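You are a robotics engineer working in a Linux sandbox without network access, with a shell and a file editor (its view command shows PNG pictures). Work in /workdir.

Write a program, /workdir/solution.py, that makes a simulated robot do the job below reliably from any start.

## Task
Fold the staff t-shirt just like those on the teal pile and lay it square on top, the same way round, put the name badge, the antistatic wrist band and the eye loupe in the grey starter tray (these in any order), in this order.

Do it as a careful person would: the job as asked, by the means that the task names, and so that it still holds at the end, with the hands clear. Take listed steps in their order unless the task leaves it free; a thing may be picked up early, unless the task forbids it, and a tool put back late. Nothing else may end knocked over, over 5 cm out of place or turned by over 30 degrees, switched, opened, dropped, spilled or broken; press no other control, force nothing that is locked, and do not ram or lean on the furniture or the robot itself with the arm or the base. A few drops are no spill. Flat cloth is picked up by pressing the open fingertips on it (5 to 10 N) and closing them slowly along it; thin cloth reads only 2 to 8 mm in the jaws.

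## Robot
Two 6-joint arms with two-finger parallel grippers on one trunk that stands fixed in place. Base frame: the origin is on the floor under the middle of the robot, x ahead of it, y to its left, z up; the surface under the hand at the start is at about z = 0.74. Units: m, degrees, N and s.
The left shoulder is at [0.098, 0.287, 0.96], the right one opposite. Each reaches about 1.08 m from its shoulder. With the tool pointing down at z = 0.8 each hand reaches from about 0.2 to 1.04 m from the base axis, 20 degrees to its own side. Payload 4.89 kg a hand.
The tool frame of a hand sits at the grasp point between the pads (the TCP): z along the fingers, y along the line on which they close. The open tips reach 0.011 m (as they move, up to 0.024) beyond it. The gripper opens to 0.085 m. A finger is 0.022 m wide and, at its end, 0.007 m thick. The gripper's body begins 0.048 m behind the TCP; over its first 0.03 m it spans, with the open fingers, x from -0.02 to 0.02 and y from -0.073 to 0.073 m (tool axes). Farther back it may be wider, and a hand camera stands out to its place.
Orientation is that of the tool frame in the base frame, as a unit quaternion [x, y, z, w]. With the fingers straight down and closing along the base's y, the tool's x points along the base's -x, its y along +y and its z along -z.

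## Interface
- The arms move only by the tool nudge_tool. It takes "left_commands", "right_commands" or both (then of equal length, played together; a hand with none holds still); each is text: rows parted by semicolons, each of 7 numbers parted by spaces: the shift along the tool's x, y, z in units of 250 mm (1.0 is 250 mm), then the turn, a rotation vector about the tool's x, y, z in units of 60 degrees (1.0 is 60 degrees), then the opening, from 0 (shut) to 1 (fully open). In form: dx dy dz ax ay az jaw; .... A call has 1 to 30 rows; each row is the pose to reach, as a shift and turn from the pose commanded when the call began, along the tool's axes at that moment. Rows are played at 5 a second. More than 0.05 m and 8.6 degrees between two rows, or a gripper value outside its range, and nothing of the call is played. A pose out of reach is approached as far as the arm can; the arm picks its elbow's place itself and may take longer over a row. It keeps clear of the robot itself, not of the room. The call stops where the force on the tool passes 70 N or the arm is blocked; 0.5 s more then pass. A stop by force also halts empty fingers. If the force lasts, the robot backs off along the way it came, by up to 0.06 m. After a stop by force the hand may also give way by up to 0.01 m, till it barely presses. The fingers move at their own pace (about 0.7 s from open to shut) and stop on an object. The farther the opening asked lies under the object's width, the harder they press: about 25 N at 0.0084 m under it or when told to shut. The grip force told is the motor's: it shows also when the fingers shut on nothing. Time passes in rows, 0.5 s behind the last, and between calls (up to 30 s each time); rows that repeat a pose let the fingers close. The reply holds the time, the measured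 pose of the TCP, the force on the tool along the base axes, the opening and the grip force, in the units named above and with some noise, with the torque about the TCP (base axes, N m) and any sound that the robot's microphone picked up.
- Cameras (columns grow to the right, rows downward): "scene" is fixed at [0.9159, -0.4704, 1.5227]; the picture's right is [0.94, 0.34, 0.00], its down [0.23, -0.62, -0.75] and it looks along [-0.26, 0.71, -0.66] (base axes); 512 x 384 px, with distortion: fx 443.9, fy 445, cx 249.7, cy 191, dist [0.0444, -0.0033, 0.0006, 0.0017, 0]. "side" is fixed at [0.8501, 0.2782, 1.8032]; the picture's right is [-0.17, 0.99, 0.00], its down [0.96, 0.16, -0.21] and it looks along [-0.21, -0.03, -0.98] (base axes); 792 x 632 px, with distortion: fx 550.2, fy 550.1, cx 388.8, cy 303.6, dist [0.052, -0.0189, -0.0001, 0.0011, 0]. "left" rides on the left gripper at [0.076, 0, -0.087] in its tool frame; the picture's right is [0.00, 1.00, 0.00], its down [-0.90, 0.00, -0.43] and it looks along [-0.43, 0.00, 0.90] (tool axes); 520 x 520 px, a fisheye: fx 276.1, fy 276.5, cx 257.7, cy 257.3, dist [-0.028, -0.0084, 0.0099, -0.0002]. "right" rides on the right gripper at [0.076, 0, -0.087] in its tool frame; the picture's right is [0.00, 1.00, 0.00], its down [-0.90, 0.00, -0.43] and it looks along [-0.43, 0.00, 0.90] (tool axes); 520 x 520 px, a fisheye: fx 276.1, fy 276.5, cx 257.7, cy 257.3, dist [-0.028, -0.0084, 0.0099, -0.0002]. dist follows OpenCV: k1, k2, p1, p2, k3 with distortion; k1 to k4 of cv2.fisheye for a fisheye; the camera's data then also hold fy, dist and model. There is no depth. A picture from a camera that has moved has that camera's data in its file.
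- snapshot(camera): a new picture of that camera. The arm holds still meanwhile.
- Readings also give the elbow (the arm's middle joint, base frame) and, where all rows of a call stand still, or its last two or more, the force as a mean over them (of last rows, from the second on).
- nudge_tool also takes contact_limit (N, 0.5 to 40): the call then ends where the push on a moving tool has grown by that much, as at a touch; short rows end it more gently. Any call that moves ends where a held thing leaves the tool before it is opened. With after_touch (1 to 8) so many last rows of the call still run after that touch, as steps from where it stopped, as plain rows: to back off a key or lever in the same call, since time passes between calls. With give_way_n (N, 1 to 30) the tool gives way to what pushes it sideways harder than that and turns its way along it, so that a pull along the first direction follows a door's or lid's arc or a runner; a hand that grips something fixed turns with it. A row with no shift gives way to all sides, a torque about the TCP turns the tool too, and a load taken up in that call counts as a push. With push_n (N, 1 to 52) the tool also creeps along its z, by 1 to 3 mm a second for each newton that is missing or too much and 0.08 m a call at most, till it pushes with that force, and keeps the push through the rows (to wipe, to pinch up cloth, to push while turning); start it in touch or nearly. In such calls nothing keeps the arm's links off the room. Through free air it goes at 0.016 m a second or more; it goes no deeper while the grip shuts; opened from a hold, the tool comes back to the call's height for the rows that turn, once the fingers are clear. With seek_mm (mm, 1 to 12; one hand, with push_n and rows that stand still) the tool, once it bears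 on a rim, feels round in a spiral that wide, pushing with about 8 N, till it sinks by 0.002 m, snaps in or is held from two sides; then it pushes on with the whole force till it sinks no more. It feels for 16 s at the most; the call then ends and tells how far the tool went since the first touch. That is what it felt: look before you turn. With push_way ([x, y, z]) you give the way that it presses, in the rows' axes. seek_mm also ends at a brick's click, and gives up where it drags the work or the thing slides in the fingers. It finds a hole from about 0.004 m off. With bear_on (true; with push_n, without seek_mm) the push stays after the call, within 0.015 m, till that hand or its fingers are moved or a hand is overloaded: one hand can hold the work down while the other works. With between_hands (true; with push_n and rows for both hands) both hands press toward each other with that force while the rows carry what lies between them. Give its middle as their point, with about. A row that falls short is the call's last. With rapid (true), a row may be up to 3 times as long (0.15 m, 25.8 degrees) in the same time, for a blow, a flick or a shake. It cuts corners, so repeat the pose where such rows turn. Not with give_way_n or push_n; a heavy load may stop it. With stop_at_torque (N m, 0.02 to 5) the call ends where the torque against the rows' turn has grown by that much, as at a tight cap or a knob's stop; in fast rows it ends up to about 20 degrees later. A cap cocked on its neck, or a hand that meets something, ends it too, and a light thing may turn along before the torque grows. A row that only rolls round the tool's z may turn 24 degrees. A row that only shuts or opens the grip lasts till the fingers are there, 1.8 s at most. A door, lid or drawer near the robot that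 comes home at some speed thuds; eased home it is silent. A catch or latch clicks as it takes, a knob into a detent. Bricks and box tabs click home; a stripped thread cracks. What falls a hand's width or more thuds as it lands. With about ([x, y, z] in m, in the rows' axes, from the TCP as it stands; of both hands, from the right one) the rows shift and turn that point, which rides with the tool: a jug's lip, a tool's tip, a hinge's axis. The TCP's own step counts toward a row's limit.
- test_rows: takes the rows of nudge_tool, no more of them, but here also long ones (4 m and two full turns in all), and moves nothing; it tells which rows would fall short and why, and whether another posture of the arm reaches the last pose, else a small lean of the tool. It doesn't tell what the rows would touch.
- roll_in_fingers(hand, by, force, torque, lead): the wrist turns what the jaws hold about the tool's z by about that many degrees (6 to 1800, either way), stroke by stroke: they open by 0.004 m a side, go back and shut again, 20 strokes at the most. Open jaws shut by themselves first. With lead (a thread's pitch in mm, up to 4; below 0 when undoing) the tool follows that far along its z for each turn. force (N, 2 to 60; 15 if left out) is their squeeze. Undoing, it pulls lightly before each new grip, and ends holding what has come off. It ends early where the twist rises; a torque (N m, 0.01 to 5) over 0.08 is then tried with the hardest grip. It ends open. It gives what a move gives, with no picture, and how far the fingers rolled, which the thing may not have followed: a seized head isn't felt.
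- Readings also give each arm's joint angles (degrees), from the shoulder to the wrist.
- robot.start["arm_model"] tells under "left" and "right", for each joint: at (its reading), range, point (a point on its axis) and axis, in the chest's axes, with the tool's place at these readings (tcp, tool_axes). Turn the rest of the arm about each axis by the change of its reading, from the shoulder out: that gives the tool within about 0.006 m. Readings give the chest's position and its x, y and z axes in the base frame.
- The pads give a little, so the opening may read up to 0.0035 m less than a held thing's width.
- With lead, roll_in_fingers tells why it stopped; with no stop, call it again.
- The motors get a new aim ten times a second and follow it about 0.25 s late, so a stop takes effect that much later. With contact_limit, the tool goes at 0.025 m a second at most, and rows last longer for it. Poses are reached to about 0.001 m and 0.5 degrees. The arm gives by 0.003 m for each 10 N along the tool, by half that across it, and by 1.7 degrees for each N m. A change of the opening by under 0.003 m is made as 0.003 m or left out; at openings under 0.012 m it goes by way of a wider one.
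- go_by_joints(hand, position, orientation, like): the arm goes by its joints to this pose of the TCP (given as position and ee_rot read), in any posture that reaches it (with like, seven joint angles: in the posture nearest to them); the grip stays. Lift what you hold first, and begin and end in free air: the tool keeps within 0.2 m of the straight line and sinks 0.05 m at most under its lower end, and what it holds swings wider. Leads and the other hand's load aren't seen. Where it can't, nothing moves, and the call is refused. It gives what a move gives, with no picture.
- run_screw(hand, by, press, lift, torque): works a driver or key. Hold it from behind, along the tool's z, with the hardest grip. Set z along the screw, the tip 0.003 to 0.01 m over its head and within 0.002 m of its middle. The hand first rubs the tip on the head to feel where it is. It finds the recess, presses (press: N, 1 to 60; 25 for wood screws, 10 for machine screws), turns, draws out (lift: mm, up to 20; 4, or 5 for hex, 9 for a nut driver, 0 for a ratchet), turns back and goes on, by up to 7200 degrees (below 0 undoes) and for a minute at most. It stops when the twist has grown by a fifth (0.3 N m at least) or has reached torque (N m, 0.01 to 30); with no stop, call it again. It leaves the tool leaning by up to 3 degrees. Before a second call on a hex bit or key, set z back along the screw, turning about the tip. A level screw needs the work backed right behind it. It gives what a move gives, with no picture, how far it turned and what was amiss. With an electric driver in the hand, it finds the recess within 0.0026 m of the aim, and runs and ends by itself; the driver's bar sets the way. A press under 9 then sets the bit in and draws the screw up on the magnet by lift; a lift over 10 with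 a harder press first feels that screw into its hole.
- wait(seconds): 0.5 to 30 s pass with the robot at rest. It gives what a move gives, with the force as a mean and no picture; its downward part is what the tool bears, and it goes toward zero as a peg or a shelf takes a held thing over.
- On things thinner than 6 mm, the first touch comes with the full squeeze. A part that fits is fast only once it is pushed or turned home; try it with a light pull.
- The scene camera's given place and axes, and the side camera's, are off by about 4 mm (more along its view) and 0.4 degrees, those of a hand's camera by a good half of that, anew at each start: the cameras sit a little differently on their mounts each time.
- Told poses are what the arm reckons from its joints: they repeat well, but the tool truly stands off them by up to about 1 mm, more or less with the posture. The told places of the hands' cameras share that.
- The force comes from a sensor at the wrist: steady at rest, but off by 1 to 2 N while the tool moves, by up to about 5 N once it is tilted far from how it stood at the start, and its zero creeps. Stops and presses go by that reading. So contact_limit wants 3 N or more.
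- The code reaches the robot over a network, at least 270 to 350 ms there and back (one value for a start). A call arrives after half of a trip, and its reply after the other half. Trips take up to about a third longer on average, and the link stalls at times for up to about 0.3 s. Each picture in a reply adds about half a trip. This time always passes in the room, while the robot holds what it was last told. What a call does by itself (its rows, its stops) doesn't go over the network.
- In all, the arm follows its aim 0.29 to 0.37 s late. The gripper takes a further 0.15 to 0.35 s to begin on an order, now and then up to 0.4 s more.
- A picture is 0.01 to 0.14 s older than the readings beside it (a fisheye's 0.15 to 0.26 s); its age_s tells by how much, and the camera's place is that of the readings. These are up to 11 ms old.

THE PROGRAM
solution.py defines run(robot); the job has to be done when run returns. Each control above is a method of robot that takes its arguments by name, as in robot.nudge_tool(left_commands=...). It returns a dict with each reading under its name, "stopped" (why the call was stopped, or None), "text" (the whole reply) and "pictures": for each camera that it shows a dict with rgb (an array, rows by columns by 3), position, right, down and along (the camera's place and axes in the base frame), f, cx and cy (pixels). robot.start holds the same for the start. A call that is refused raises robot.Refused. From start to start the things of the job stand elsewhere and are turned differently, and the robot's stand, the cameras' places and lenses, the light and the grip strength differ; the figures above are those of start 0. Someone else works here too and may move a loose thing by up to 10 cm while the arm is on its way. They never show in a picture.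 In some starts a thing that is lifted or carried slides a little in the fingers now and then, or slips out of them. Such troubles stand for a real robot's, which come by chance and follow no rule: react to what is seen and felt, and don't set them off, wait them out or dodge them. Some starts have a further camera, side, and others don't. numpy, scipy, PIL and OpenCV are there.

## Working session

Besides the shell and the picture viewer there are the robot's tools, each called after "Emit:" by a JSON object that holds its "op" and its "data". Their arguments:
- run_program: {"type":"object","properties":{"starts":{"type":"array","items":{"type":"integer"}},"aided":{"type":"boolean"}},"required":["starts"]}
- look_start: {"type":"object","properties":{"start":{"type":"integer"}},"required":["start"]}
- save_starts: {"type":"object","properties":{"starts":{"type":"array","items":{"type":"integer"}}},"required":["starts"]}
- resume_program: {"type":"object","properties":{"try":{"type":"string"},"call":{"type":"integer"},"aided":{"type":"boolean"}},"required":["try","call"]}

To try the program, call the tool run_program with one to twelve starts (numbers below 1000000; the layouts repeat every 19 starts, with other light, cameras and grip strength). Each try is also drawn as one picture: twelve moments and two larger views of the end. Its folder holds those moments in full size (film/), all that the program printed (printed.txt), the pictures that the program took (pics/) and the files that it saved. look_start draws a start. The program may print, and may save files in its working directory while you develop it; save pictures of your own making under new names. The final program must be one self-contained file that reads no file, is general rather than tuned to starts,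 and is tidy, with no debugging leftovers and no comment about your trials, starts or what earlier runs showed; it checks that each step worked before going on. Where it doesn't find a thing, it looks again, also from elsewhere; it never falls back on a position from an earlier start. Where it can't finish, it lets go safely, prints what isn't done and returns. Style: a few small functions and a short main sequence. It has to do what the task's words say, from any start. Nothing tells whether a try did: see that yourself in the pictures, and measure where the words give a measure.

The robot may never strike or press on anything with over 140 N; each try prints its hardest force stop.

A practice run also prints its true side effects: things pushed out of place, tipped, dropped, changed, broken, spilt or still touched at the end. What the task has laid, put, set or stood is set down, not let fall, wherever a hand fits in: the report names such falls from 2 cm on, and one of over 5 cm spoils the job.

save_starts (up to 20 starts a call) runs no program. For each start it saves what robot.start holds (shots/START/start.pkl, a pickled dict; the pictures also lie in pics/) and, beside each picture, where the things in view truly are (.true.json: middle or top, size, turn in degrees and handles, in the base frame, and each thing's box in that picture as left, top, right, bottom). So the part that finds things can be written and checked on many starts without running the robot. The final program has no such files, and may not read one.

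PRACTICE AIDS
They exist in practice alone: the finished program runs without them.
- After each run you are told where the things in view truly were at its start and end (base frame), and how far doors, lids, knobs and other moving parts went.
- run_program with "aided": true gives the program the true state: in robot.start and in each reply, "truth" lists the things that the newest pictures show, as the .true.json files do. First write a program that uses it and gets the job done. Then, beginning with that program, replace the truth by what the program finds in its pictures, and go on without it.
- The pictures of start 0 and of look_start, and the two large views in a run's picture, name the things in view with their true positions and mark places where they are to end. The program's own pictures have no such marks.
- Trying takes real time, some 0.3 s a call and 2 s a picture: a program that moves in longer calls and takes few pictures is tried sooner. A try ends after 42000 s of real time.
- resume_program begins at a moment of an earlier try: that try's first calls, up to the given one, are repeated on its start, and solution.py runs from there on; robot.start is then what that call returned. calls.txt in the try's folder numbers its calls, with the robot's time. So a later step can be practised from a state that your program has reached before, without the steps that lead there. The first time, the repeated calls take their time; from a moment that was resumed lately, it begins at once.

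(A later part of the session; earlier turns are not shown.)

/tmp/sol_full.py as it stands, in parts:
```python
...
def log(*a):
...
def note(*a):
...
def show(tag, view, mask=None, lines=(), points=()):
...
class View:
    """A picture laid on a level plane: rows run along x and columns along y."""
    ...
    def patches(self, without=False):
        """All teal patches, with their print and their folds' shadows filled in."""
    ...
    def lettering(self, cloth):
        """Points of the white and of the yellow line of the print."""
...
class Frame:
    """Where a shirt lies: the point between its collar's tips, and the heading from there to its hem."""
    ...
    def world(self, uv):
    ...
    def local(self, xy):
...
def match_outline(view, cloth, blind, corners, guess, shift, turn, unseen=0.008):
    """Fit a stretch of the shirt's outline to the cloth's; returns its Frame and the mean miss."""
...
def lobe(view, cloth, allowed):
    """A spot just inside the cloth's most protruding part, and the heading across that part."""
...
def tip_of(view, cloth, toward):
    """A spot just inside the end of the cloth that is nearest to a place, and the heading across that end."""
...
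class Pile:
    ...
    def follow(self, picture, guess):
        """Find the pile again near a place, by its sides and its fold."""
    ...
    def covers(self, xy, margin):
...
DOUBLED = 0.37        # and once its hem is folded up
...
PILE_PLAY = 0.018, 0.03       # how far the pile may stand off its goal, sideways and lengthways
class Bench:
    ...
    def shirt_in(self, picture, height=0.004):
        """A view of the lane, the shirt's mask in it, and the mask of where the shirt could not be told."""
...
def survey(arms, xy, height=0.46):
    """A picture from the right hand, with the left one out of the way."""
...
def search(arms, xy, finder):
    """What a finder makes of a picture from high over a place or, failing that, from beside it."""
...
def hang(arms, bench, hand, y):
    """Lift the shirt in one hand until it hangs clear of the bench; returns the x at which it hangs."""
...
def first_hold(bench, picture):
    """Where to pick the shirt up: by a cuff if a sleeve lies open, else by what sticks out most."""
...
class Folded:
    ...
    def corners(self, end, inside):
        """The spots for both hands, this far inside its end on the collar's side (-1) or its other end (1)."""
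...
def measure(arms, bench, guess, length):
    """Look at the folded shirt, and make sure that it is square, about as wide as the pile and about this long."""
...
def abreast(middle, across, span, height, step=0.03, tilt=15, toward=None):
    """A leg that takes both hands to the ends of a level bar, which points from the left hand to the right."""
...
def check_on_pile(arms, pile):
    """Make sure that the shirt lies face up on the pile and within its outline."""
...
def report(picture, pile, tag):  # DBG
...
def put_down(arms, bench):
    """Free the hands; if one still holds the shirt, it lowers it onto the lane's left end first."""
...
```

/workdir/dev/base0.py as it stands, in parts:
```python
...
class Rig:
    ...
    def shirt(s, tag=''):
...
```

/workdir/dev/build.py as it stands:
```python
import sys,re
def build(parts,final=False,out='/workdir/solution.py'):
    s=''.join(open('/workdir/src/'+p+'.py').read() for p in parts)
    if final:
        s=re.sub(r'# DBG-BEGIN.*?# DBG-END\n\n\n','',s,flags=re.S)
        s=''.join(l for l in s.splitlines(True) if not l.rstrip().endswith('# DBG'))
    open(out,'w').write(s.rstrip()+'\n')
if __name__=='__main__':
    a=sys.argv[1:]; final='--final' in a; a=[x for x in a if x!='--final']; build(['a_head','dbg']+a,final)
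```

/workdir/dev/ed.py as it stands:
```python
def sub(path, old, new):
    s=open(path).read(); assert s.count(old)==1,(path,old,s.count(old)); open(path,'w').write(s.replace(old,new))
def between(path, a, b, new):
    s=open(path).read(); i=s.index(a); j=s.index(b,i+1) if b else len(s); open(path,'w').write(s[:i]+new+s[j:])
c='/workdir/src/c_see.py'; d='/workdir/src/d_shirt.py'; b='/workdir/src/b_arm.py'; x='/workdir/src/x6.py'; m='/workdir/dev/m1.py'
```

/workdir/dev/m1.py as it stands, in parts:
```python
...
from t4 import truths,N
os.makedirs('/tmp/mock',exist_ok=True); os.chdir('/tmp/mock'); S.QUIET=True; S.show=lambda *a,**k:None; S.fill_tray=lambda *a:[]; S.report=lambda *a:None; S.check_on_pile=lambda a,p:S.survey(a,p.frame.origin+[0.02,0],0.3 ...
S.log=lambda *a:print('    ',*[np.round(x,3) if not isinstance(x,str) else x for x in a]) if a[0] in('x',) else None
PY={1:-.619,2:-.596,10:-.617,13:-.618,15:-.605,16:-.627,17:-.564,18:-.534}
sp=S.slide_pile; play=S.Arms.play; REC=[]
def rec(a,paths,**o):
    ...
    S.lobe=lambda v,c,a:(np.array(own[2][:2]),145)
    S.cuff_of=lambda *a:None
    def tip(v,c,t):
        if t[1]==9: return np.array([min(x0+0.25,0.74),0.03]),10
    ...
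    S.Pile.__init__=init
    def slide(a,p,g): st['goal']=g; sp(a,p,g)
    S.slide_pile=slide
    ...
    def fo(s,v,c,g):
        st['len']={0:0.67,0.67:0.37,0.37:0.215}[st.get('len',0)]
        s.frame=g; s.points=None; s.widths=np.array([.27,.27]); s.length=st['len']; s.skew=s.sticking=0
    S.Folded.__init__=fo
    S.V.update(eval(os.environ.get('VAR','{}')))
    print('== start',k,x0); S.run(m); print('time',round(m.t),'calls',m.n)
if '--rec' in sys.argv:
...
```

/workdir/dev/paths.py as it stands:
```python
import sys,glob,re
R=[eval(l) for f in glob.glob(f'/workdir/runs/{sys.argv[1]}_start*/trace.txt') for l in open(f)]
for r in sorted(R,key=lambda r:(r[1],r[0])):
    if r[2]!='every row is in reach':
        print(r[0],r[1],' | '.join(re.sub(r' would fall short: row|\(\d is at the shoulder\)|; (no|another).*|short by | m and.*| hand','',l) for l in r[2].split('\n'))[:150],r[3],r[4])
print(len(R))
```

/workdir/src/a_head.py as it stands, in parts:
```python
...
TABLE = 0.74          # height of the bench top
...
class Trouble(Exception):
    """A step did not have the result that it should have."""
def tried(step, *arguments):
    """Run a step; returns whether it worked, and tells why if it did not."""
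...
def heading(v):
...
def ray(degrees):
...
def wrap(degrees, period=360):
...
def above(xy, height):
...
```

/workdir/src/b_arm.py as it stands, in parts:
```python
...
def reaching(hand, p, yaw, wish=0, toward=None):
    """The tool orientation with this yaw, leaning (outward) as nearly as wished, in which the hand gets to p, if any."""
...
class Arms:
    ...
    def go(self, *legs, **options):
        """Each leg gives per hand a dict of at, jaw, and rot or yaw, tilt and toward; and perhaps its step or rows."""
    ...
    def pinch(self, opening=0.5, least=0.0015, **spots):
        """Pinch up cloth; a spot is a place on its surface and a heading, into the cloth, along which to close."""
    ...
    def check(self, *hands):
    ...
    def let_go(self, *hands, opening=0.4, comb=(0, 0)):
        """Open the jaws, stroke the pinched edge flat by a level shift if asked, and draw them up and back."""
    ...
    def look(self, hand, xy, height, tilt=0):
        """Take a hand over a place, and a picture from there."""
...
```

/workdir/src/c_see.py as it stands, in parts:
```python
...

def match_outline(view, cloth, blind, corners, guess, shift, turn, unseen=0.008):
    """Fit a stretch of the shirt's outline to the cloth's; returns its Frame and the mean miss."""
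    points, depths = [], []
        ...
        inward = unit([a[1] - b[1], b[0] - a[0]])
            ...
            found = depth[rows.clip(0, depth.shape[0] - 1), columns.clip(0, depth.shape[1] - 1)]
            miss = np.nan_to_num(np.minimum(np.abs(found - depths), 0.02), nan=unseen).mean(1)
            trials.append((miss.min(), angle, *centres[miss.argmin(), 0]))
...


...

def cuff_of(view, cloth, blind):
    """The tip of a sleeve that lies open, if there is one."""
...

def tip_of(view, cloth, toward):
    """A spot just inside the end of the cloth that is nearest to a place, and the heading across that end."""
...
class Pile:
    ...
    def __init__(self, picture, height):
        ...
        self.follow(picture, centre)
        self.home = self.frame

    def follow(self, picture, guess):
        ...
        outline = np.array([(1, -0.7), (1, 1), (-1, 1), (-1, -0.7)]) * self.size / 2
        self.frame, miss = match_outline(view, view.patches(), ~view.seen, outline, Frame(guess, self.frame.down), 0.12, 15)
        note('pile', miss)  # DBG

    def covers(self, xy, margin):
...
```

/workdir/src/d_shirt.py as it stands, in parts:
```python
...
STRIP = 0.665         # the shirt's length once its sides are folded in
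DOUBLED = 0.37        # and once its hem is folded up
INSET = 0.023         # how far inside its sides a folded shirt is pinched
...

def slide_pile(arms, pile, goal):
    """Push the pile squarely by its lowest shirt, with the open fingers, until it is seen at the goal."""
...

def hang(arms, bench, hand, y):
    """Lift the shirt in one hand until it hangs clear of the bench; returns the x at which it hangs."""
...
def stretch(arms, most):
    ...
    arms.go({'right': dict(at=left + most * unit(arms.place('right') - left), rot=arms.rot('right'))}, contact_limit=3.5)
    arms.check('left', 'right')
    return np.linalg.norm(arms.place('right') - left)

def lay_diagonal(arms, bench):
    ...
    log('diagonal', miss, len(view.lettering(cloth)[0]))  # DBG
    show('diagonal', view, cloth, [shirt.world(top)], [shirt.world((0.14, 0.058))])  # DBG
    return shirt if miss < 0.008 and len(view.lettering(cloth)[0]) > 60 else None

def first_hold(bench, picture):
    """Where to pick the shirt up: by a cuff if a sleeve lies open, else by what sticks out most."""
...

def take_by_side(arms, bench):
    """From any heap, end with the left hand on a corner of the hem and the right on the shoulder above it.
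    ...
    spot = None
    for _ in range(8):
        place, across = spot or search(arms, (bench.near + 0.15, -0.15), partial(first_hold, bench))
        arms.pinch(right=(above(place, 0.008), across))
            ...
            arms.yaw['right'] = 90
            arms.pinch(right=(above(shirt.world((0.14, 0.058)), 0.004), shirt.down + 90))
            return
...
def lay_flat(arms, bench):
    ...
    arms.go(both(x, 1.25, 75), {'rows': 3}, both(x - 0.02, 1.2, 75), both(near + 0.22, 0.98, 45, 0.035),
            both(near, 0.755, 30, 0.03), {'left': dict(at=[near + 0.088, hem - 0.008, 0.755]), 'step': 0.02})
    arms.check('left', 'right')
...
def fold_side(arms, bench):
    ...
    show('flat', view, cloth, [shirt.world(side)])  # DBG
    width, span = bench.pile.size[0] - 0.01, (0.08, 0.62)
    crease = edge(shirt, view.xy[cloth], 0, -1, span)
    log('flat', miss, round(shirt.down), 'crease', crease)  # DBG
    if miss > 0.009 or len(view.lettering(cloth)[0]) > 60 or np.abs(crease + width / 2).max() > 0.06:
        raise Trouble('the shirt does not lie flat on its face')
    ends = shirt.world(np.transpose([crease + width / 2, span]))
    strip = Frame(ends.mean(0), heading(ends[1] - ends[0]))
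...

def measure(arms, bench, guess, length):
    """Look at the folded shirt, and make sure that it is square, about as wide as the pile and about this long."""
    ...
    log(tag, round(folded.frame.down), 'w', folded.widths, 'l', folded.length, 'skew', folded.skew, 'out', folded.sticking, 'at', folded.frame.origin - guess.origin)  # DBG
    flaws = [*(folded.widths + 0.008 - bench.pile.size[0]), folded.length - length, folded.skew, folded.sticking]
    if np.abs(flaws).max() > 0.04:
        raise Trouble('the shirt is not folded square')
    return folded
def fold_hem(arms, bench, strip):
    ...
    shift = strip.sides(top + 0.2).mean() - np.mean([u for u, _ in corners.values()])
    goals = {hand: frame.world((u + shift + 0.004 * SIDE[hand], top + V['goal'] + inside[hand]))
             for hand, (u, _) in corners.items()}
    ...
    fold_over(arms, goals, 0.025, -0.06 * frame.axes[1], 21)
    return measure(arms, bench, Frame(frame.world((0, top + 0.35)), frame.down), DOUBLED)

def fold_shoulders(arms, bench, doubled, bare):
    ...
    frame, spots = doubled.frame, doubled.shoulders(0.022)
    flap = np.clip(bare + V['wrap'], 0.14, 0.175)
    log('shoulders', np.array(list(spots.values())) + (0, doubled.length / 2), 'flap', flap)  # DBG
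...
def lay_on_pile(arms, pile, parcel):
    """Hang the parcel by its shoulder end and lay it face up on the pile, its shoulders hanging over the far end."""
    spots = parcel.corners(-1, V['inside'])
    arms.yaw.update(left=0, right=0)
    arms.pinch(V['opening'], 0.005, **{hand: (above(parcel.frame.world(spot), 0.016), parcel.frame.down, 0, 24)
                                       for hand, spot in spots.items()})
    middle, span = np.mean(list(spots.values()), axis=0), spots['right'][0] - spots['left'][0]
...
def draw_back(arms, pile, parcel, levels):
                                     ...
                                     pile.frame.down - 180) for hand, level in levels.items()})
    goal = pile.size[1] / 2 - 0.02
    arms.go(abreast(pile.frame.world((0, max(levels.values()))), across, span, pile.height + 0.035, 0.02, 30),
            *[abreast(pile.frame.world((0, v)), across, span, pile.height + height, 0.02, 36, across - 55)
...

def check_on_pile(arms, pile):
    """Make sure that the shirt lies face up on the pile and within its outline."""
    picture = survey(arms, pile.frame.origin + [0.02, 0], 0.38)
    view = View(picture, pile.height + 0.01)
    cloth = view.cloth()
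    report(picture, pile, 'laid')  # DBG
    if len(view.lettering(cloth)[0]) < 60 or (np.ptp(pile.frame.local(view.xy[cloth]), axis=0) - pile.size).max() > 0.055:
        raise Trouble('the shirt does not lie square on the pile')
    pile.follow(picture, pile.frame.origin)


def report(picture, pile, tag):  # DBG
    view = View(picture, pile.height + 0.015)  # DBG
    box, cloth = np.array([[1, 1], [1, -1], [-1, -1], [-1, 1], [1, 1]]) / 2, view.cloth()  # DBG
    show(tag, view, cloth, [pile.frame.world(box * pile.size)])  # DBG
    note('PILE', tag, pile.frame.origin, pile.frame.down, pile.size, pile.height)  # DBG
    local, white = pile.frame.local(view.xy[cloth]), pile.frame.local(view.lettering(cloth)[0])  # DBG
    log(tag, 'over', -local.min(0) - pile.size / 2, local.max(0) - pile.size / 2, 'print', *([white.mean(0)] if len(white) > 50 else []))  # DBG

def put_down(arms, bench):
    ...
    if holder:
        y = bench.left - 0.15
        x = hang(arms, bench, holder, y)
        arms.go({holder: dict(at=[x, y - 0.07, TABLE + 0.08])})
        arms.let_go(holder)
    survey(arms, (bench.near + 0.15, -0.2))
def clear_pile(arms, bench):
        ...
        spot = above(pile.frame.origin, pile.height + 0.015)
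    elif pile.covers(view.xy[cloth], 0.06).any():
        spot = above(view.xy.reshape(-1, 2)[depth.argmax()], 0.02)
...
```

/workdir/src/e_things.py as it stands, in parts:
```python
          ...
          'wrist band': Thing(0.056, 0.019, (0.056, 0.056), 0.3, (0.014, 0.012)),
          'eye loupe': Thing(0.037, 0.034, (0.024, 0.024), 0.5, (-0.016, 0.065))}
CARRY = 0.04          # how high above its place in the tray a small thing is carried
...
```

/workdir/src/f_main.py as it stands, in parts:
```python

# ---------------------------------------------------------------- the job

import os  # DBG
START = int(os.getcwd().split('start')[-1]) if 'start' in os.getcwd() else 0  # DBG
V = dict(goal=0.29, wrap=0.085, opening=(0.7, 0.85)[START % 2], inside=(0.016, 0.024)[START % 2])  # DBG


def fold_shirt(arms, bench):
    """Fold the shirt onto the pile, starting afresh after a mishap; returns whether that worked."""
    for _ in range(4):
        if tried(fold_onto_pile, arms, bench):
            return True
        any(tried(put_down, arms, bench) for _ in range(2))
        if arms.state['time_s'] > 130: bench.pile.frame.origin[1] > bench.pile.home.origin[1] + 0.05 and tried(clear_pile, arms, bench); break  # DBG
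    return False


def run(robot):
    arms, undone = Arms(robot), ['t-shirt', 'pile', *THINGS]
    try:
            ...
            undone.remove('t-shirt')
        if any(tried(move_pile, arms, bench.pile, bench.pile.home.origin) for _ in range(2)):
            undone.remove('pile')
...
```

```bash
cd /workdir; cat dev/far.py; cat dev/sheet.py; cat dev/mock.py; grep -h "^# bench" runs/049_start*/trace.txt
```

```text
import sys,glob,re,cv2,numpy as np; sys.path.insert(0,'/workdir'); sys.path.insert(0,'/workdir/dev'); import solution as S
from zoom import load
S.QUIET=True
ims=[]
for d in sorted(glob.glob('/workdir/runs/0[2-4]*')):
    V=sorted(glob.glob(d+'/v*.png')); tags=[v.split('_')[-1][:-4] for v in V]
    H=[i for i,t in enumerate(tags) if t=='heap']
    if not any(i and tags[i-1]=='diagonal' for i in H): continue
    # truth at each high survey
    T=[]; last=None
    for l in open(d+'/trace.txt'):
        if l.startswith('   t='): last=np.array(eval(l.split(' r')[1].split(' f')[0])); T.append([last,None])
        elif l.startswith('        own'): T[-1][1]=np.array(eval(l.split('own ')[1].split(' neck')[0]))
    T=[t for t in T if abs(t[0][2]-1.2837)<0.003 and abs(t[0][1]+0.15)<0.01]
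    if len(T)!=len(H): print(d,'mismatch',len(T),len(H)); continue
    for i,(p,own) in zip(H,T):
        if not(i and tags[i-1]=='diagonal') or own is None: continue
        im=cv2.imread(V[i])[::-1,::-1]; edge=(im==(0,255,255)).all(-1); dot=np.argwhere((im==(255,0,255)).all(-1)).mean(0)*0.002+(0.1,-1.0)
        P=np.argwhere(edge)*0.002+(0.1,-1.0); out=[]
        name=lambda q:'HHCC'[np.linalg.norm(own[:,:2]-q,axis=1).argmin()]+'%2.0f'%(100*np.linalg.norm(own[:,:2]-q,axis=1).min())
        show=im.copy()
        for s,col in zip((0,-0.2,-0.35,-0.5),((0,0,0),(255,255,255),(0,0,255),(0,255,0))):
            q=P[(P@(1,s)).argmax()]; out.append(name(q)); cv2.circle(show,tuple(int(v) for v in ((q-(0.1,-1.0))/0.002)[::-1]),6+int(-s*20),col,2)
        print(d[14:],i,'was',name(dot),'far',out)
        show=cv2.resize(show[::-1,::-1][110:560,130:700],None,fx=.35,fy=.35,interpolation=cv2.INTER_AREA); cv2.putText(show,d[14:].replace('start','')+' %d'%i,(3,12),0,0.4,(0,0,255),1); ims.append(show)
while len(ims)%7: ims.append(ims[0]*0)
cv2.imwrite('/tmp/m.jpg',np.vstack([np.hstack(ims[i:i+7]) for i in range(0,len(ims),7)]),[1,88])
import sys,glob,cv2,numpy as np
# sheet.py run tags cols [scale] [y_left y_right]: crops of the saved top views, one per start and tag
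run,tags,cols=sys.argv[1],sys.argv[2].split(','),int(sys.argv[3]); sc=float(sys.argv[4]) if len(sys.argv)>4 else 1
yl,yr=(float(sys.argv[5]),float(sys.argv[6])) if len(sys.argv)>6 else (0.35,-0.85)
X0=[.425,.425,.225,.425,.325,.475,.475,.475,.475,.425,.425,.325,.525,.225,.475,.225,.425,.425,.375]
ims=[]
for d in sorted(sum([glob.glob(f'/workdir/runs/{r}*') for r in run.split(',')],[])):
    k=int(d.split('start')[1].split('_')[0]); x0=X0[k%19]
    for f in sorted(sum([glob.glob(d+f'/v*_{t}.png') for t in tags],[])):
        im=cv2.imread(f); r=int((1.35-x0-0.7)/0.002); im=im[r:r+375,int((0.62-yl)/0.002):int((0.62-yr)/0.002)]
        im=cv2.resize(im,None,fx=sc,fy=sc,interpolation=cv2.INTER_AREA if sc<1 else cv2.INTER_CUBIC); cv2.putText(im,d.split('/')[-1].replace('start','')+' '+f.split('/')[-1][1:-4],(3,14),0,0.5,(0,0,255),1); ims.append(im)
while len(ims)%cols: ims.append(ims[0]*0)
cv2.imwrite('/tmp/m.jpg',np.vstack([np.hstack(ims[i:i+cols]) for i in range(0,len(ims),cols)]),[1,88])
"""Kinematic stand-in for the robot: checks reach and room clearance of a program's motions."""
import numpy as np, pickle, json, glob, sys
from scipy.spatial.transform import Rotation as Rot
from kin import fk, ik
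X0=[.425,.425,.225,.425,.325,.475,.475,.475,.475,.425,.425,.325,.525,.225,.475,.225,.425,.425,.375]
def segdist(a,b,c,d):
    t=np.linspace(0,1,8)[:,None]; return np.linalg.norm((a+(b-a)*t)[:,None]-(c+(d-c)*t)[None],axis=-1).min()
class Mock:
    class Refused(Exception): pass
    def __init__(s,k,quiet=False):
        s.start=pickle.load(open(f'/workdir/shots/{k}/start.pkl','rb')); s.x0=X0[k%19]; s.wall=0.57+(0.05 if k in(17,18) else 0)
        T={}
        for f in glob.glob(f'/workdir/shots/{k}/pics/*.true.json'):
            for t in json.load(open(f))['things']: T[t['name']]=t
        s.start['truth']=list(T.values())
        s.q={h:np.array(s.start[h+'_joint angles']) for h in('left','right')}; s.jaw={'left':1,'right':1}; s.t=0; s.n=0; s.quiet=quiet
    def reply(s):
        r=dict(s.start); r['pictures']={}; r['time_s']=s.t; r['text']=''
        for h in s.q:
            P,R,pts,_=fk(h,s.q[h]); r[h+'_position']=P.round(4).tolist(); r[h+'_ee_rot']=Rot.from_matrix(R).as_quat().tolist(); r[h+'_joint angles']=s.q[h].tolist(); r[h+'_grip_width']=max(0.004,0.085*s.jaw[h]); r[h+'_elbow']=pts[3].tolist()
        return r
    def chain(s,h):
        P,R,pts,_=fk(h,s.q[h]); return np.array([pts[3],pts[4],pts[5],pts[6],P-R[:,2]*0.06]),P+R@[0.076,0,-0.087],P
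    def nudge_tool(s,left_commands=None,right_commands=None,**kw):
        s.n+=1
        rows={h:np.array([[float(v) for v in r.split()] for r in c.split(';')]) for h,c in(('left',left_commands),('right',right_commands)) if c}
        base={h:fk(h,s.q[h])[:2] for h in rows}; n=len(next(iter(rows.values()))); assert n<=30 and all(len(v)==n for v in rows.values())
        k=3 if kw.get('rapid') else 1
        for h,v in rows.items():
            w=np.vstack([np.zeros(7),v]); assert np.linalg.norm(np.diff(w[:,:3],axis=0),axis=1).max()*0.25<=0.05*k+1e-6,'row too long'
            r=Rot.from_rotvec(w[:,3:6]*60,degrees=True); assert np.degrees((r[:-1].inv()*r[1:]).magnitude()).max()<=8.6*k,'turn too long'
        bad={}
        def note(key,v,lim):
            if v<lim: bad[key]=min(bad.get(key,9),round(float(v),3))
        for i in range(n):
            for h,v in rows.items():
                P,R=base[h]; p=P+R@(v[i,:3]*0.25); r=Rot.from_matrix(R)*Rot.from_rotvec(v[i,3:6]*60,degrees=True)
                q,e,_=ik(h,p,r,s.q[h],it=25); note(h+' jump',-np.abs(q-s.q[h]).max(),-25*k); s.q[h]=q; s.jaw[h]=v[i,6]; note(h+' reach',-e,-0.003)
                c,cam,P=s.chain(h)
                note(h+' wall',s.wall-c[:,1].max()-0.06,0.01)
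                note(h+' table',min([c[j,2]-0.74-0.05 for j in range(4) if c[j,0]>s.x0-0.05]+[cam[2]-0.76 if cam[0]>s.x0-0.02 else 1]),0.005)
                note(h+' shelf',min(np.hypot(max(s.x0+0.5-x,0),max(1.46-z,z-1.54,0))-0.06 for x,y,z in np.vstack([c,P])),0.02)
                note(h+' trunk',min(np.hypot(max(x-0.16,0),max(z-0.96,0.85-z,0))-0.05 for x,y,z in np.vstack([c[1:],P])),0.01)
                note(h+' wrist sing',abs(np.sin(np.radians(q[5]))),0.17)
            a,b=s.chain('left')[0],s.chain('right')[0]
            note('arms',min(segdist(a[u],a[u+1],b[w],b[w+1]) for u in range(4) for w in range(4))-0.12,0.02)
        s.t+=n*0.2+0.9
        if bad and not s.quiet: print('  !! call',s.n,bad,{h:fk(h,s.q[h])[0].round(2).tolist() for h in rows})
        s.bad=bad
        return s.reply()
    def wait(s,seconds): s.t+=seconds; return s.reply()
    def snapshot(s,camera): s.n+=1; s.t+=0.4; return {'pictures':{camera:s.start['pictures'].get(camera)},'stopped':None}
if __name__=='__main__':
    import os; sys.path.insert(0,'/workdir'); import solution; os.makedirs('/tmp/mock',exist_ok=True); os.chdir('/tmp/mock')
    solution.QUIET=True
    for k in sys.argv[1:]:
        m=Mock(int(k)); print('== start',k,'x0',m.x0); solution.run(m); print('time',round(m.t),'calls',m.n)
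# bench 0.43 0.123 [0.651, -0.633] [0.282, 0.352] 0.038 lack 0.133
# bench 0.428 0.203 [0.639, -0.621] [0.282, 0.354] 0.038 lack 0.064
# bench 0.426 0.237 [0.651, -0.634] [0.28, 0.352] 0.038 lack 0.016
# bench 0.33 0.228 [0.552, -0.635] [0.282, 0.352] 0.039 lack 0.025
# bench 0.472 0.236 [0.696, -0.635] [0.286, 0.356] 0.039 lack 0.019
# bench 0.478 0.162 [0.701, -0.636] [0.282, 0.354] 0.038 lack 0.09
# bench 0.476 0.13 [0.698, -0.633] [0.282, 0.352] 0.038 lack 0.125
# bench 0.426 0.192 [0.652, -0.634] [0.284, 0.358] 0.039 lack 0.063
# bench 0.526 0.235 [0.752, -0.633] [0.278, 0.354] 0.037 lack 0.018
# bench 0.244 0.121 [0.446, -0.605] [0.278, 0.348] 0.037 lack 0.16
# bench 0.428 0.176 [0.652, -0.564] [0.283, 0.354] 0.038 lack 0.148
# bench 0.38 0.236 [0.602, -0.536] [0.281, 0.353] 0.039 lack 0.115
```

```bash
cd /workdir; python3 dev/far.py
```

```text
049_start635 4 was C22 far ['C 2', 'C 2', 'C 2', 'C 5']
049_start635 7 was C25 far ['C 2', 'C 1', 'C 2', 'C 7']
049_start635 10 was C21 far ['H13', 'C 5', 'C 5', 'C 5']
049_start635 13 was C17 far ['C17', 'C17', 'C 7', 'C 7']
049_start635 16 was C 3 far ['C 2', 'C 2', 'C 2', 'C 3']
049_start636 4 was C19 far ['C 2', 'C 1', 'C 1', 'C 4']
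049_start636 7 was H 2 far ['H 1', 'H 1', 'C 0', 'C 2']
049_start636 10 was C 2 far ['C 2', 'C 2', 'C 3', 'C 3']
```

View /tmp/m.jpg

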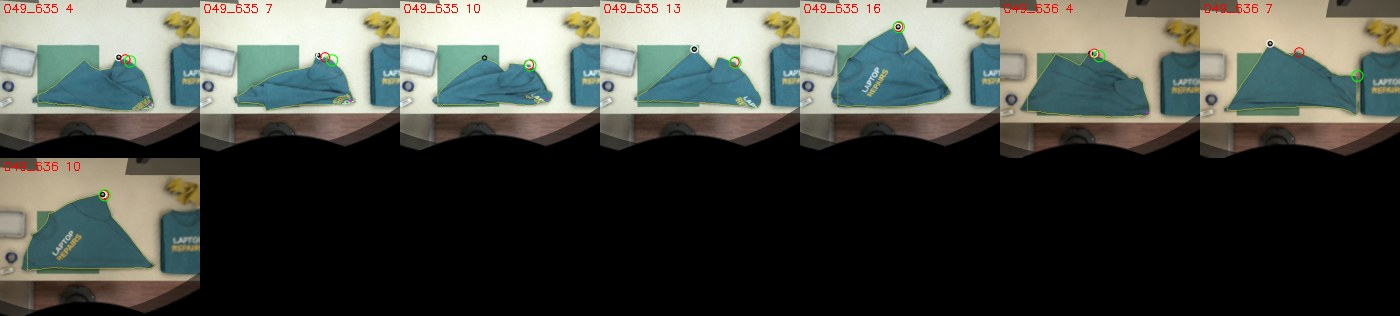

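```bash
cd /workdir; cp -r src /workdir/dev/src_049; cat > /tmp/e1.py <<'EOF'
from ed import *
e='/workdir/src/e_things.py'; f='/workdir/src/f_main.py'
# constants
sub(d,"DOUBLED = 0.37 ","DOUBLED = 0.39 ")
sub(d,"shirt.world((0.14, 0.058)), 0.004), shirt.down + 90","shirt.world((0.145, 0.061)), 0.004), shirt.down + 90")
sub(d,"[shirt.world((0.14, 0.058))])","[shirt.world((0.145, 0.061))])")
sub(d,"near + 0.088","near + 0.08")
sub(d,"bench.pile.size[0] - 0.01, (0.08, 0.62)","bench.pile.size[0] - 0.002, (0.08, 0.62)")
sub(d,"""    if miss > 0.009 or len(view.lettering(cloth)[0]) > 60 or np.abs(crease + width / 2).max() > 0.06:
        raise Trouble('the shirt does not lie flat on its face')
""","""    if miss > 0.009 or len(view.lettering(cloth)[0]) > 60:
        raise Trouble('the shirt does not lie flat on its face')
    if abs(crease[0] + width / 2 - 0.005) > 0.028 or np.ptp(crease) > 0.04:
        raise Trouble('the first side is folded in askew')
""")
sub(d,"def measure(arms, bench, guess, length):","def measure(arms, bench, guess, length, play=0.04):")
sub(d,"""    flaws = [*(folded.widths + 0.008 - bench.pile.size[0]), folded.length - length, folded.skew, folded.sticking]
    if np.abs(flaws).max() > 0.04:
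""","""    flaws = [*(folded.widths + 0.005 - bench.pile.size[0]), folded.length - length, folded.skew, folded.sticking]
    if (np.abs(flaws) > (0.035, 0.035, play, 0.03, 0.025)).any():
""")
sub(d,"top + V['goal'] + inside[hand]","top + 0.32 + inside[hand]")
sub(d,"frame.down), DOUBLED)","frame.down), DOUBLED, 0.023)")
sub(d,"np.clip(bare + V['wrap'], 0.14, 0.175)","np.clip(bare + 0.085, 0.15, 0.18)")
sub(d,"parcel.corners(-1, V['inside'])","parcel.corners(-1, 0.027)")
sub(d,"""    arms.pinch(V['opening'], 0.005, **{hand: (above(parcel.frame.world(spot), 0.016), parcel.frame.down, 0, 24)
                                       for hand, spot in spots.items()})""","""    arms.pinch(0.9, 0.005, **{hand: (above(parcel.frame.world(spot), 0.016), parcel.frame.down, 0, 24)
                              for hand, spot in spots.items()})""")
# draw back, raised
between(d,"    goal = pile.size[1] / 2 - 0.02\n","    arms.check('left', 'right')\n    arms.let_go('left', 'right', opening=0.5, comb=0.02","""    start, goal = max(levels.values()) + 0.02, pile.size[1] / 2 - 0.02
    arms.go(abreast(pile.frame.world((0, start)), across, span, pile.height + 0.065, 0.02, 30),
            *[abreast(pile.frame.world((0, v)), across, span, pile.height + height, 0.02, 36, across - 55)
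              for v, height in ((goal - 0.03, 0.06), (goal, 0.02))])
""")
between(d,"def check_on_pile","def report",'''def check_on_pile(arms, pile):
    """Make sure that the shirt lies within the pile's outline, with its print where the pile had its own."""
    picture = survey(arms, pile.frame.origin - [0.06, 0])
    pile.follow(picture, pile.frame.origin)
    view = View(picture, pile.height + 0.01)
    cloth = view.cloth()
    white, _ = view.lettering(cloth)
    report(picture, pile, 'laid')  # DBG
    if len(white) < 60:
        raise Trouble('the shirt does not lie face up on the pile')
    off = np.abs(pile.frame.local(white).mean(0) - pile.lettering)
    over = np.ptp(pile.frame.local(view.xy[cloth]), axis=0) - pile.size
    log('check', off, over, 'own print', pile.lettering)  # DBG
    if (off > (0.03, 0.04)).any() or (over > (0.03, 0.045)).any():
        raise Trouble('the shirt does not lie square on the pile')


''')
sub(c,"""        self.home = self.frame
""","""        self.home, self.lettering = self.frame, self.frame.local(white)
""")
sub(c,"""    \"\"\"The pile's top: its height, its size and a Frame at its middle that points from collar to fold.\"\"\"""","""    \"\"\"The pile's top: its height and size, a Frame at its middle that points from collar to fold, and its print.\"\"\"""")
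sub(c,"""        self.frame, miss = match_outline(view, view.patches(), ~view.seen, outline, Frame(guess, self.frame.down), 0.12, 15)
        note('pile', miss)  # DBG
""","""        self.frame, _ = match_outline(view, view.patches(), ~view.seen, outline, Frame(guess, self.frame.down), 0.156, 15)
        note('pile', _)  # DBG
""")
# pushing
between(d,"def slide_pile","def hang",'''def push(arms, start, way, distance, lean):
    """Lower the open right hand to just above the bench and move it along; returns how far it got."""
    rot = reaching('right', [above(start, 0.14), above(start, 0)], wrap(heading(way) - 45, 180) + 45, lean, heading(way))
    if rot is None:
        raise Trouble('the pile is out of reach')
    across, _, along = np.abs(rot.as_matrix()[2])
    low = (0.008 if way[0] > 0.5 else 0.004) + 0.011 * across - 0.013 * along    # higher over the bench's front edge
    arms.go(*[{'right': dict(at=above(start, height), rot=rot, jaw=1)} for height in (0.14, 0.065)])
    arms.go(*[{'right': dict(at=above(xy, low), rot=rot), 'step': 0.015} for xy in (start, start + way * distance)],
            contact_limit=20)
    end = arms.place('right')
    arms.go(*[{'right': dict(at=end + [*way * -0.025, lift], rot=rot)} for lift in (0.003, 0.14)])
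    return (end[:2] - start) @ way


def slide_pile(arms, pile, goal, lean):
    """Push the pile squarely, one way at a time, until it is seen at the goal."""
    for _ in range(3):
        off = pile.home.local(goal) - pile.home.local(pile.frame.origin)
        axis = np.argmax(np.abs(off) / PILE_PLAY)
        if abs(off[axis]) < PILE_PLAY[axis]:
            return
        way = np.sign(off[axis]) * pile.home.axes[axis]
        gone = push(arms, pile.frame.origin - way * (pile.size[axis] / 2 + 0.047), way, abs(off[axis]) + 0.038, lean)
        there = pile.frame.origin + way * max(0, gone - 0.038)
        pile.follow(arms.look('right', there + [0.02, 0], 0.36), there)
        log('slid', pile.frame.origin - goal, round(pile.frame.down, 1))  # DBG
    if np.linalg.norm(pile.frame.origin - goal) > 0.035:
        raise Trouble('the pile does not slide')


def move_pile(arms, pile, goal, lean=5):
    """Slide the pile to a goal, making its way along the bench in line with its own place.

    Fingers that lean well forward touch only its lowest shirt.
    """
    for y in pile.frame.origin[1], goal[1]:
        slide_pile(arms, pile, np.array([pile.home.origin[0], y]), lean)
    slide_pile(arms, pile, goal, lean)


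''')
# first hold
between(c,"def cuff_of","def tip_of","")
between(d,"def first_hold","def take_by_side",'''def first_hold(bench, toward, picture):
    """Where to pick the shirt up: by its end toward a heading if it is spread out, else by what sticks out most."""
    view, cloth, _ = bench.shirt_in(picture, 0.01)
    x, y = np.moveaxis(view.xy, -1, 0)
    if cloth.sum() * view.cell ** 2 > 0.1:
        spot = tip_of(view, cloth, view.xy[cloth].mean(0) + 9 * ray(toward))
    else:
        spot = lobe(view, cloth, (x > bench.front + 0.02) & (y < bench.left))
    show('heap', view, cloth, points=[spot[0]]); log('heap', cloth.sum() * view.cell ** 2)  # DBG
    return spot


''')
sub(d,"""    for _ in range(8):
        place, across = spot or search(arms, (bench.near + 0.15, -0.15), partial(first_hold, bench))""","""    for toward in -15, -15, -24, -5, -15:
        place, across = spot or search(arms, (bench.near + 0.15, -0.15), partial(first_hold, bench, toward))""")
sub(c,"def match_outline(view, cloth, blind, corners, guess, shift, turn, unseen=0.008):","def match_outline(view, cloth, blind, corners, guess, shift, turn):")
sub(c,"nan=unseen","nan=0.008")
# putting down
sub(d,"""        y = bench.left - 0.15
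        x = hang(arms, bench, holder, y)
        arms.go({holder: dict(at=[x, y - 0.07, TABLE + 0.08])})
""","""        y = bench.left - 0.15
        x = hang(arms, bench, holder, y)
        arms.go({holder: dict(at=[x + 0.11, y, TABLE + 0.08])})
""")
sub(d,"pile.covers(view.xy[cloth], 0.06).any()","pile.covers(view.xy[cloth], 0.065).any()")
sub(e,"(0.024, 0.024), 0.5,","(0.024, 0.024), 0.68,")
between(f,"import os  # DBG","def fold_shirt","")
between(f,"def fold_shirt","def run",'''def fold_shirt(arms, bench):
    """Fold the shirt onto the pile, starting afresh after a mishap; returns whether that worked."""
    for _ in range(12):
        if tried(fold_onto_pile, arms, bench):
            return True
        any(tried(put_down, arms, bench) for _ in range(2))
        if arms.state['time_s'] > PATIENCE:
            break
    return False


''')
sub(f,"# ---------------------------------------------------------------- the job\n\n","# ---------------------------------------------------------------- the job\n\nPATIENCE = 1200       # seconds after which the folding is not begun anew\n\n\n")
sub(f,"bench.pile.home.origin) for _ in range(2)","bench.pile.home.origin, 18) for _ in range(2)")
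EOF
PYTHONPATH=dev python3 /tmp/e1.py && python3 dev/build.py b_arm c_see d_shirt e_things f_main && python3 -c "import solution" && sed -n 1,40p src/f_main.py; python3 dev/sheet.py 049 heap 6 0.4 0.35 -0.6
```

```text
# ---------------------------------------------------------------- the job

PATIENCE = 1200       # seconds after which the folding is not begun anew


def fold_shirt(arms, bench):
    """Fold the shirt onto the pile, starting afresh after a mishap; returns whether that worked."""
    for _ in range(12):
        if tried(fold_onto_pile, arms, bench):
            return True
        any(tried(put_down, arms, bench) for _ in range(2))
        if arms.state['time_s'] > PATIENCE:
            break
    return False


def run(robot):
    arms, undone = Arms(robot), ['t-shirt', 'pile', *THINGS]
    try:
        bench = Bench(arms)
        if fold_shirt(arms, bench):
            undone.remove('t-shirt')
        if any(tried(move_pile, arms, bench.pile, bench.pile.home.origin, 18) for _ in range(2)):
            undone.remove('pile')
        report(survey(arms, bench.pile.frame.origin + [0.02, 0], 0.38), bench.pile, 'home')  # DBG
        outside = fill_tray(arms, bench.front)
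        undone = [name for name in undone if name in outside or name not in THINGS]
    except Trouble as trouble:
        print(trouble)
        arms.let_go(*SIDE)
    print(f'Not in place: {", ".join(undone)}.' if undone else 'The job is done.')
```

View /tmp/m.jpg

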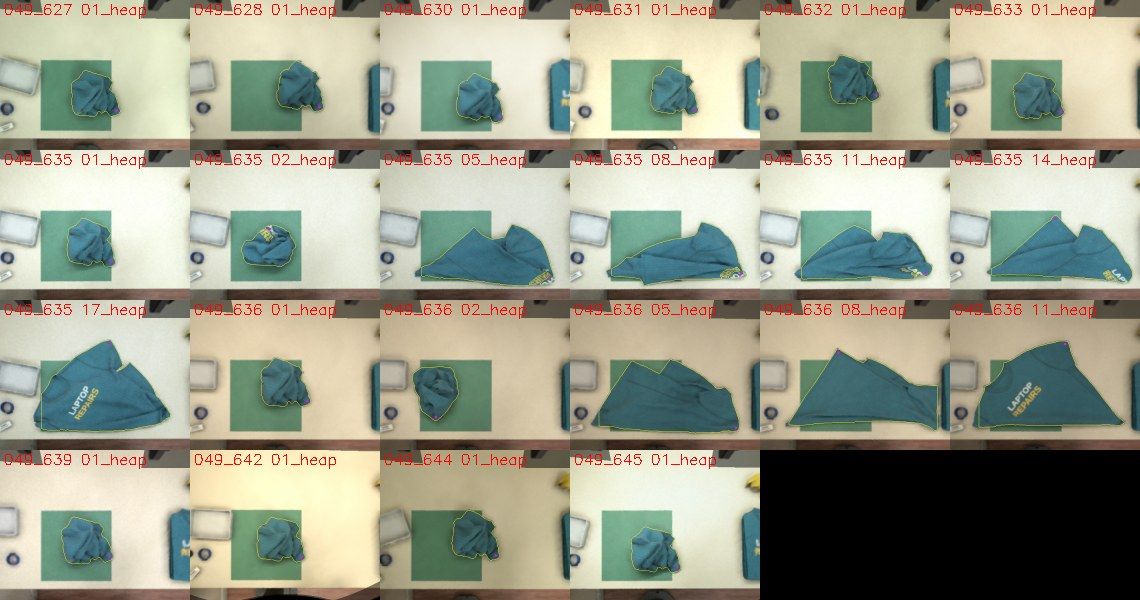

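```bash
cd /workdir; cat > /tmp/e2.py <<'EOF'
from ed import *
sub(m,"S.survey(a,p.frame.origin+[0.02,0],0.38)","S.survey(a,p.frame.origin-[0.06,0])")
sub(m,"    S.cuff_of=lambda *a:None\n","    S.first_hold=lambda *a:(np.array(own[2][:2]),145)\n")
sub(m,"def slide(a,p,g): st['goal']=g; sp(a,p,g)","def slide(a,p,g,l): st['goal']=g; sp(a,p,g,l)")
sub(m,"{0:0.67,0.67:0.37,0.37:0.215}","{0:0.67,0.67:0.39,0.39:0.22}")
sub(m,"    S.V.update(eval(os.environ.get('VAR','{}')))\n","""    def extra(a,f):
        b=S.BENCH
        for h in S.SIDE:
            S.survey(a,(b.near+0.15,-0.2)); a.jaw.update(left=1,right=1); a.go({h:dict(at=S.above((b.near+0.15,b.left-0.3),0.1),yaw=0,jaw=0)}); S.put_down(a,b)
        return []
    S.fill_tray=extra
""")
sub(m,"sp=S.slide_pile;","fs=S.fold_shirt; S.fold_shirt=lambda a,b:(setattr(S,'BENCH',b),fs(a,b))[1]\nsp=S.slide_pile;")
sub(m,"S.fold_on_pile=lambda p,q,l:dict(left=l,right=l)","S.fold_on_pile=lambda p,q,l:dict(left=l-0.035,right=l-0.035)")
EOF
PYTHONPATH=dev python3 /tmp/e2.py; cd dev; time python3 m1.py 0 15 12 2>&1 | cut -c1-220
```

```text
== start 0 0.425
     1 [ 0.515 -0.213  0.756] 0.0 0 24
     -1 [ 0.72  -0.213  0.756] 0.0 -3 24
The job is done.
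time 342 calls 124
== start 15 0.225
     1 [ 0.415 -0.217  0.756] 0.0 0 24
     -1 [ 0.62  -0.217  0.756] 0.0 -3 24
The job is done.
time 316 calls 114
== start 12 0.525
     1 [ 0.615 -0.104  0.756] 0.0 0 24
     -1 [ 0.821 -0.104  0.756] 0.0 -3 24
The job is done.
time 346 calls 126
real	0m8.980s
user	0m8.808s
sys	0m0.366s
```

```bash
cd /workdir/dev; ONLY=slide_pile,draw_back,check_on_pile,put_down,'<lambda>' python3 m1.py 0 15 12 6 8 18 13 17 2 4 --rec | tail -1; python3 pair.py 14; cd ..; python3 dev/build.py x8; wc -c solution.py
```

```text
570
0.055 (6, 7) 13 pinch/lay_on_pile [0.417, -0.088, 0.869] [0.609, -0.143, 0.871]
0.056 (6, 0) 15 tried/let_go [0.292, -0.331, 0.844] [0.279, -0.574, 0.853]
0.056 (6, 7) 2 pinch/lay_on_pile [0.417, -0.12, 0.869] [0.609, -0.177, 0.871]
0.057 (6, 7) 12 lay_on_pile/fold_onto_pile [0.609, 0.049, 1.062] [0.816, 0.043, 1.062]
0.057 (6, 7) 12 lay_on_pile/fold_onto_pile [0.609, 0.049, 1.062] [0.816, 0.043, 1.062]
0.057 (6, 7) 15 pinch/lay_on_pile [0.417, -0.19, 0.866] [0.611, -0.244, 0.868]
0.061 (6, 7) 0 fold_hem/fold_onto_pile [0.514, 0.086, 0.773] [0.722, 0.086, 0.773]
0.061 (6, 7) 0 pinch/fold_hem [0.515, 0.086, 0.773] [0.722, 0.086, 0.773]
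0.061 (6, 7) 0 pinch/lay_on_pile [0.515, -0.223, 0.78] [0.722, -0.223, 0.78]
0.061 (6, 7) 0 pinch/lay_on_pile [0.515, -0.223, 0.788] [0.722, -0.223, 0.78]
0.061 (6, 7) 2 pinch/fold_hem [0.415, 0.15, 0.841] [0.622, 0.15, 0.841]
0.061 (6, 7) 4 pinch/fold_hem [0.415, 0.185, 0.773] [0.622, 0.185, 0.773]
0.061 (6, 7) 4 pinch/lay_on_pile [0.415, -0.124, 0.78] [0.622, -0.124, 0.78]
0.061 (6, 7) 6 fold_hem/fold_onto_pile [0.564, 0.12, 0.801] [0.771, 0.119, 0.801]
659772 solution.py
```

```bash
cd /workdir/dev; ONLY=push,draw_back,put_down python3 m1.py 0 15 12 8 18 13 2 4 --rec | tail -1; cd ..; python3 - <<'EOF'
exec(open('src/x8.py').readline())
import collections
print(collections.Counter(w for k,w,o in REC))
EOF
ls -la --time-style=full-iso runs | tail -20 | head -12; tail -3 runs/048*/calls.txt
```

```text
Counter({'push/slide_pile': 120, 'tried/let_go': 50, 'look/slide_pile': 40, 'pinch/take_by_side': 30, 'lay_flat/fold_onto_pile': 30, 'pinch/lay_on_pile': 30, 'lay_on_pile/fold_onto_pile': 30, 'lay_diagonal/take_by_side': 20, 'survey/fold_onto_pile': 20, 'hang/put_down': 20, 'put_down/extra': 20, 'survey/put_down': 20, 'trail/take_by_side': 10, 'stretch/lay_flat': 10, 'pinch/lay_flat': 10, 'survey/fold_side': 10, 'pinch/fold_side': 10, 'fold_over/fold_side': 10, 'survey/measure': 10, 'pinch/fold_hem': 10, 'fold_hem/fold_onto_pile': 10, 'fold_over/fold_hem': 10, 'pinch/fold_shoulders': 10, 'fold_over/fold_shoulders': 10, 'pinch/draw_back': 10, 'draw_back/fold_onto_pile': 10})
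drwxr-xr-x   4 agent agent 4096 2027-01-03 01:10:25.751772451 +0000 047_start616
drwxr-xr-x   4 agent agent 4096 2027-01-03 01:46:27.199863617 +0000 047_start617
drwxr-xr-x   4 agent agent 4096 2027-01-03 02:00:07.315898208 +0000 047_start620
drwxr-xr-x   4 agent agent 4096 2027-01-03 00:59:06.539743803 +0000 047_start621
drwxr-xr-x   4 agent agent 4096 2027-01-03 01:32:59.623829555 +0000 047_start623
drwxr-xr-x   4 agent agent 4096 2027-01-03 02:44:19.560010075 +0000 047_start625
drwxr-xr-x   4 agent agent 4096 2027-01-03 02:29:29.715972543 +0000 047_start626
drwxr-xr-x   4 agent agent 4096 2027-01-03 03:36:01.300140901 +0000 048_start0
drwxr-xr-x   4 agent agent 4096 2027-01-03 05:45:16.888468019 +0000 049_start627
drwxr-xr-x   4 agent agent 4096 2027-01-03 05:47:29.808473626 +0000 049_start628
drwxr-xr-x   4 agent agent 4096 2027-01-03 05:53:41.720489312 +0000 049_start630
drwxr-xr-x   4 agent agent 4096 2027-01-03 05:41:31.908458530 +0000 049_start631
150 55.7 s test_rows
151 56.1 s test_rows
152 56.5 s test_rowsTraceback (most recent call last):
  File "/workdir/dev/m1.py", line 8, in <module>
    fs=S.fold_shirt; S.fold_shirt=lambda a,b:(setattr(S,'BENCH',b),fs(a,b))[1]
       ^^^^^^^^^^^^
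AttributeError: module 'solution' has no attribute 'fold_shirt'
```

```bash
cd /workdir; python3 dev/build.py b_arm c_see d_shirt e_things f_main; cd dev; ONLY=push,draw_back,put_down python3 m1.py 0 15 12 8 18 13 2 4 --rec | tail -1; cd ..; python3 - <<'EOF'
s=open('src/x8.py').read(); first,rest=s.split('\n',1)
exec(first)
import collections
# the rests of let_go and surveys are known; keep what has changed
R=[r for r in REC if not r[1].startswith(('survey','tried')) and not (r[1].startswith('push') and r[0] in (8,2))]
print(collections.Counter(w for k,w,o in R),len(R))
open('src/x8.py','w').write('REC = '+repr(R)+'\n'+rest)
EOF
cd dev; ONLY=fold_onto_pile python3 - <<'EOF'
import sys; sys.path.insert(0,'/workdir'); import solution as S, numpy as np
for x0 in (.225,.325,.425,.525):
    for x in (x0+.226-0.06, x0+.116-0.06):
        for y in (-0.2,-0.3,-0.4):
            r=S.reaching('right',S.above((x,y),0.46),0,9); print(round(x,2),y,None if r is None else np.round(r.apply([0,0,1]),2),end=' | ')
        print()
EOF
```

```text
194
Counter({'push/slide_pile': 66, 'hang/put_down': 16, 'put_down/extra': 16, 'pinch/draw_back': 8, 'draw_back/fold_onto_pile': 8}) 114
0.39 -0.2 [ 0.13  0.09 -0.99] | 0.39 -0.3 [ 0.15  0.05 -0.99] | 0.39 -0.4 [ 0.16  0.01 -0.99] | 
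0.28 -0.2 [ 0.11  0.11 -0.99] | 0.28 -0.3 [ 0.14  0.07 -0.99] | 0.28 -0.4 [ 0.16  0.01 -0.99] | 
0.49 -0.2 [ 0.14  0.07 -0.99] | 0.49 -0.3 [ 0.15  0.04 -0.99] | 0.49 -0.4 [ 0.16  0.01 -0.99] | 
0.38 -0.2 [ 0.13  0.09 -0.99] | 0.38 -0.3 [ 0.15  0.05 -0.99] | 0.38 -0.4 [ 0.16  0.01 -0.99] | 
0.59 -0.2 [ 0.14  0.06 -0.99] | 0.59 -0.3 [ 0.15  0.03 -0.99] | 0.59 -0.4 [ 0.16  0.01 -0.99] | 
0.48 -0.2 [ 0.14  0.07 -0.99] | 0.48 -0.3 [ 0.15  0.04 -0.99] | 0.48 -0.4 [ 0.16  0.01 -0.99] | 
0.69 -0.2 [ 0.15  0.05 -0.99] | 0.69 -0.3 [ 0.15  0.03 -0.99] | 0.69 -0.4 [ 0.16  0.   -0.99] | 
0.58 -0.2 [ 0.14  0.06 -0.99] | 0.58 -0.3 [ 0.15  0.04 -0.99] | 0.58 -0.4 [ 0.16  0.01 -0.99] | 
```

```bash
cd /workdir; python3 dev/build.py x8
```

```text
(no output)
```

Emit:
{"op": "run_program", "data": {"starts": [0], "aided": true}}

```text
start 0: the program ran to its end; ended at 42 s after 114 calls; force stops 0; side effects: none; picture: runs/050_start0/film.png
truly, at the start (base frame, m): teal staff t-shirt middle [0.64, -0.113, 0.784], its own corners (two of the hem, then the upper outer ends) [[0.545, -0.114, 0.744], [0.652, -0.095, 0.742], [0.55, -0.235, 0.752], [0.575, -0.048, 0.741]], the middle of its top edge [0.748, -0.153, 0.744], 12% lying open; name badge middle [0.488, 0.315, 0.748], turned 110.0 degrees; grey starter tray inside top [0.738, 0.256, 0.744], turned -106.0 degrees; antistatic wrist band middle [0.578, 0.315, 0.749], turned -102.0 degrees; eye loupe middle [0.587, 0.391, 0.757], turned -166.0 degrees
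truly, at the end (base frame, m): teal staff t-shirt middle [0.64, -0.113, 0.784], its own corners (two of the hem, then the upper outer ends) [[0.545, -0.114, 0.744], [0.652, -0.095, 0.742], [0.55, -0.235, 0.752], [0.575, -0.048, 0.741]], the middle of its top edge [0.748, -0.153, 0.744], 12% lying open; name badge middle [0.488, 0.315, 0.748], turned 110.0 degrees; grey starter tray inside top [0.738, 0.256, 0.744], turned -106.0 degrees; antistatic wrist band middle [0.578, 0.315, 0.749], turned -102.0 degrees; eye loupe middle [0.587, 0.391, 0.757], turned -166.0 degrees
```

```bash
cd /workdir; python3 dev/build.py b_arm c_see d_shirt e_things f_main; python3 dev/paths.py 050
```

```text
114
```

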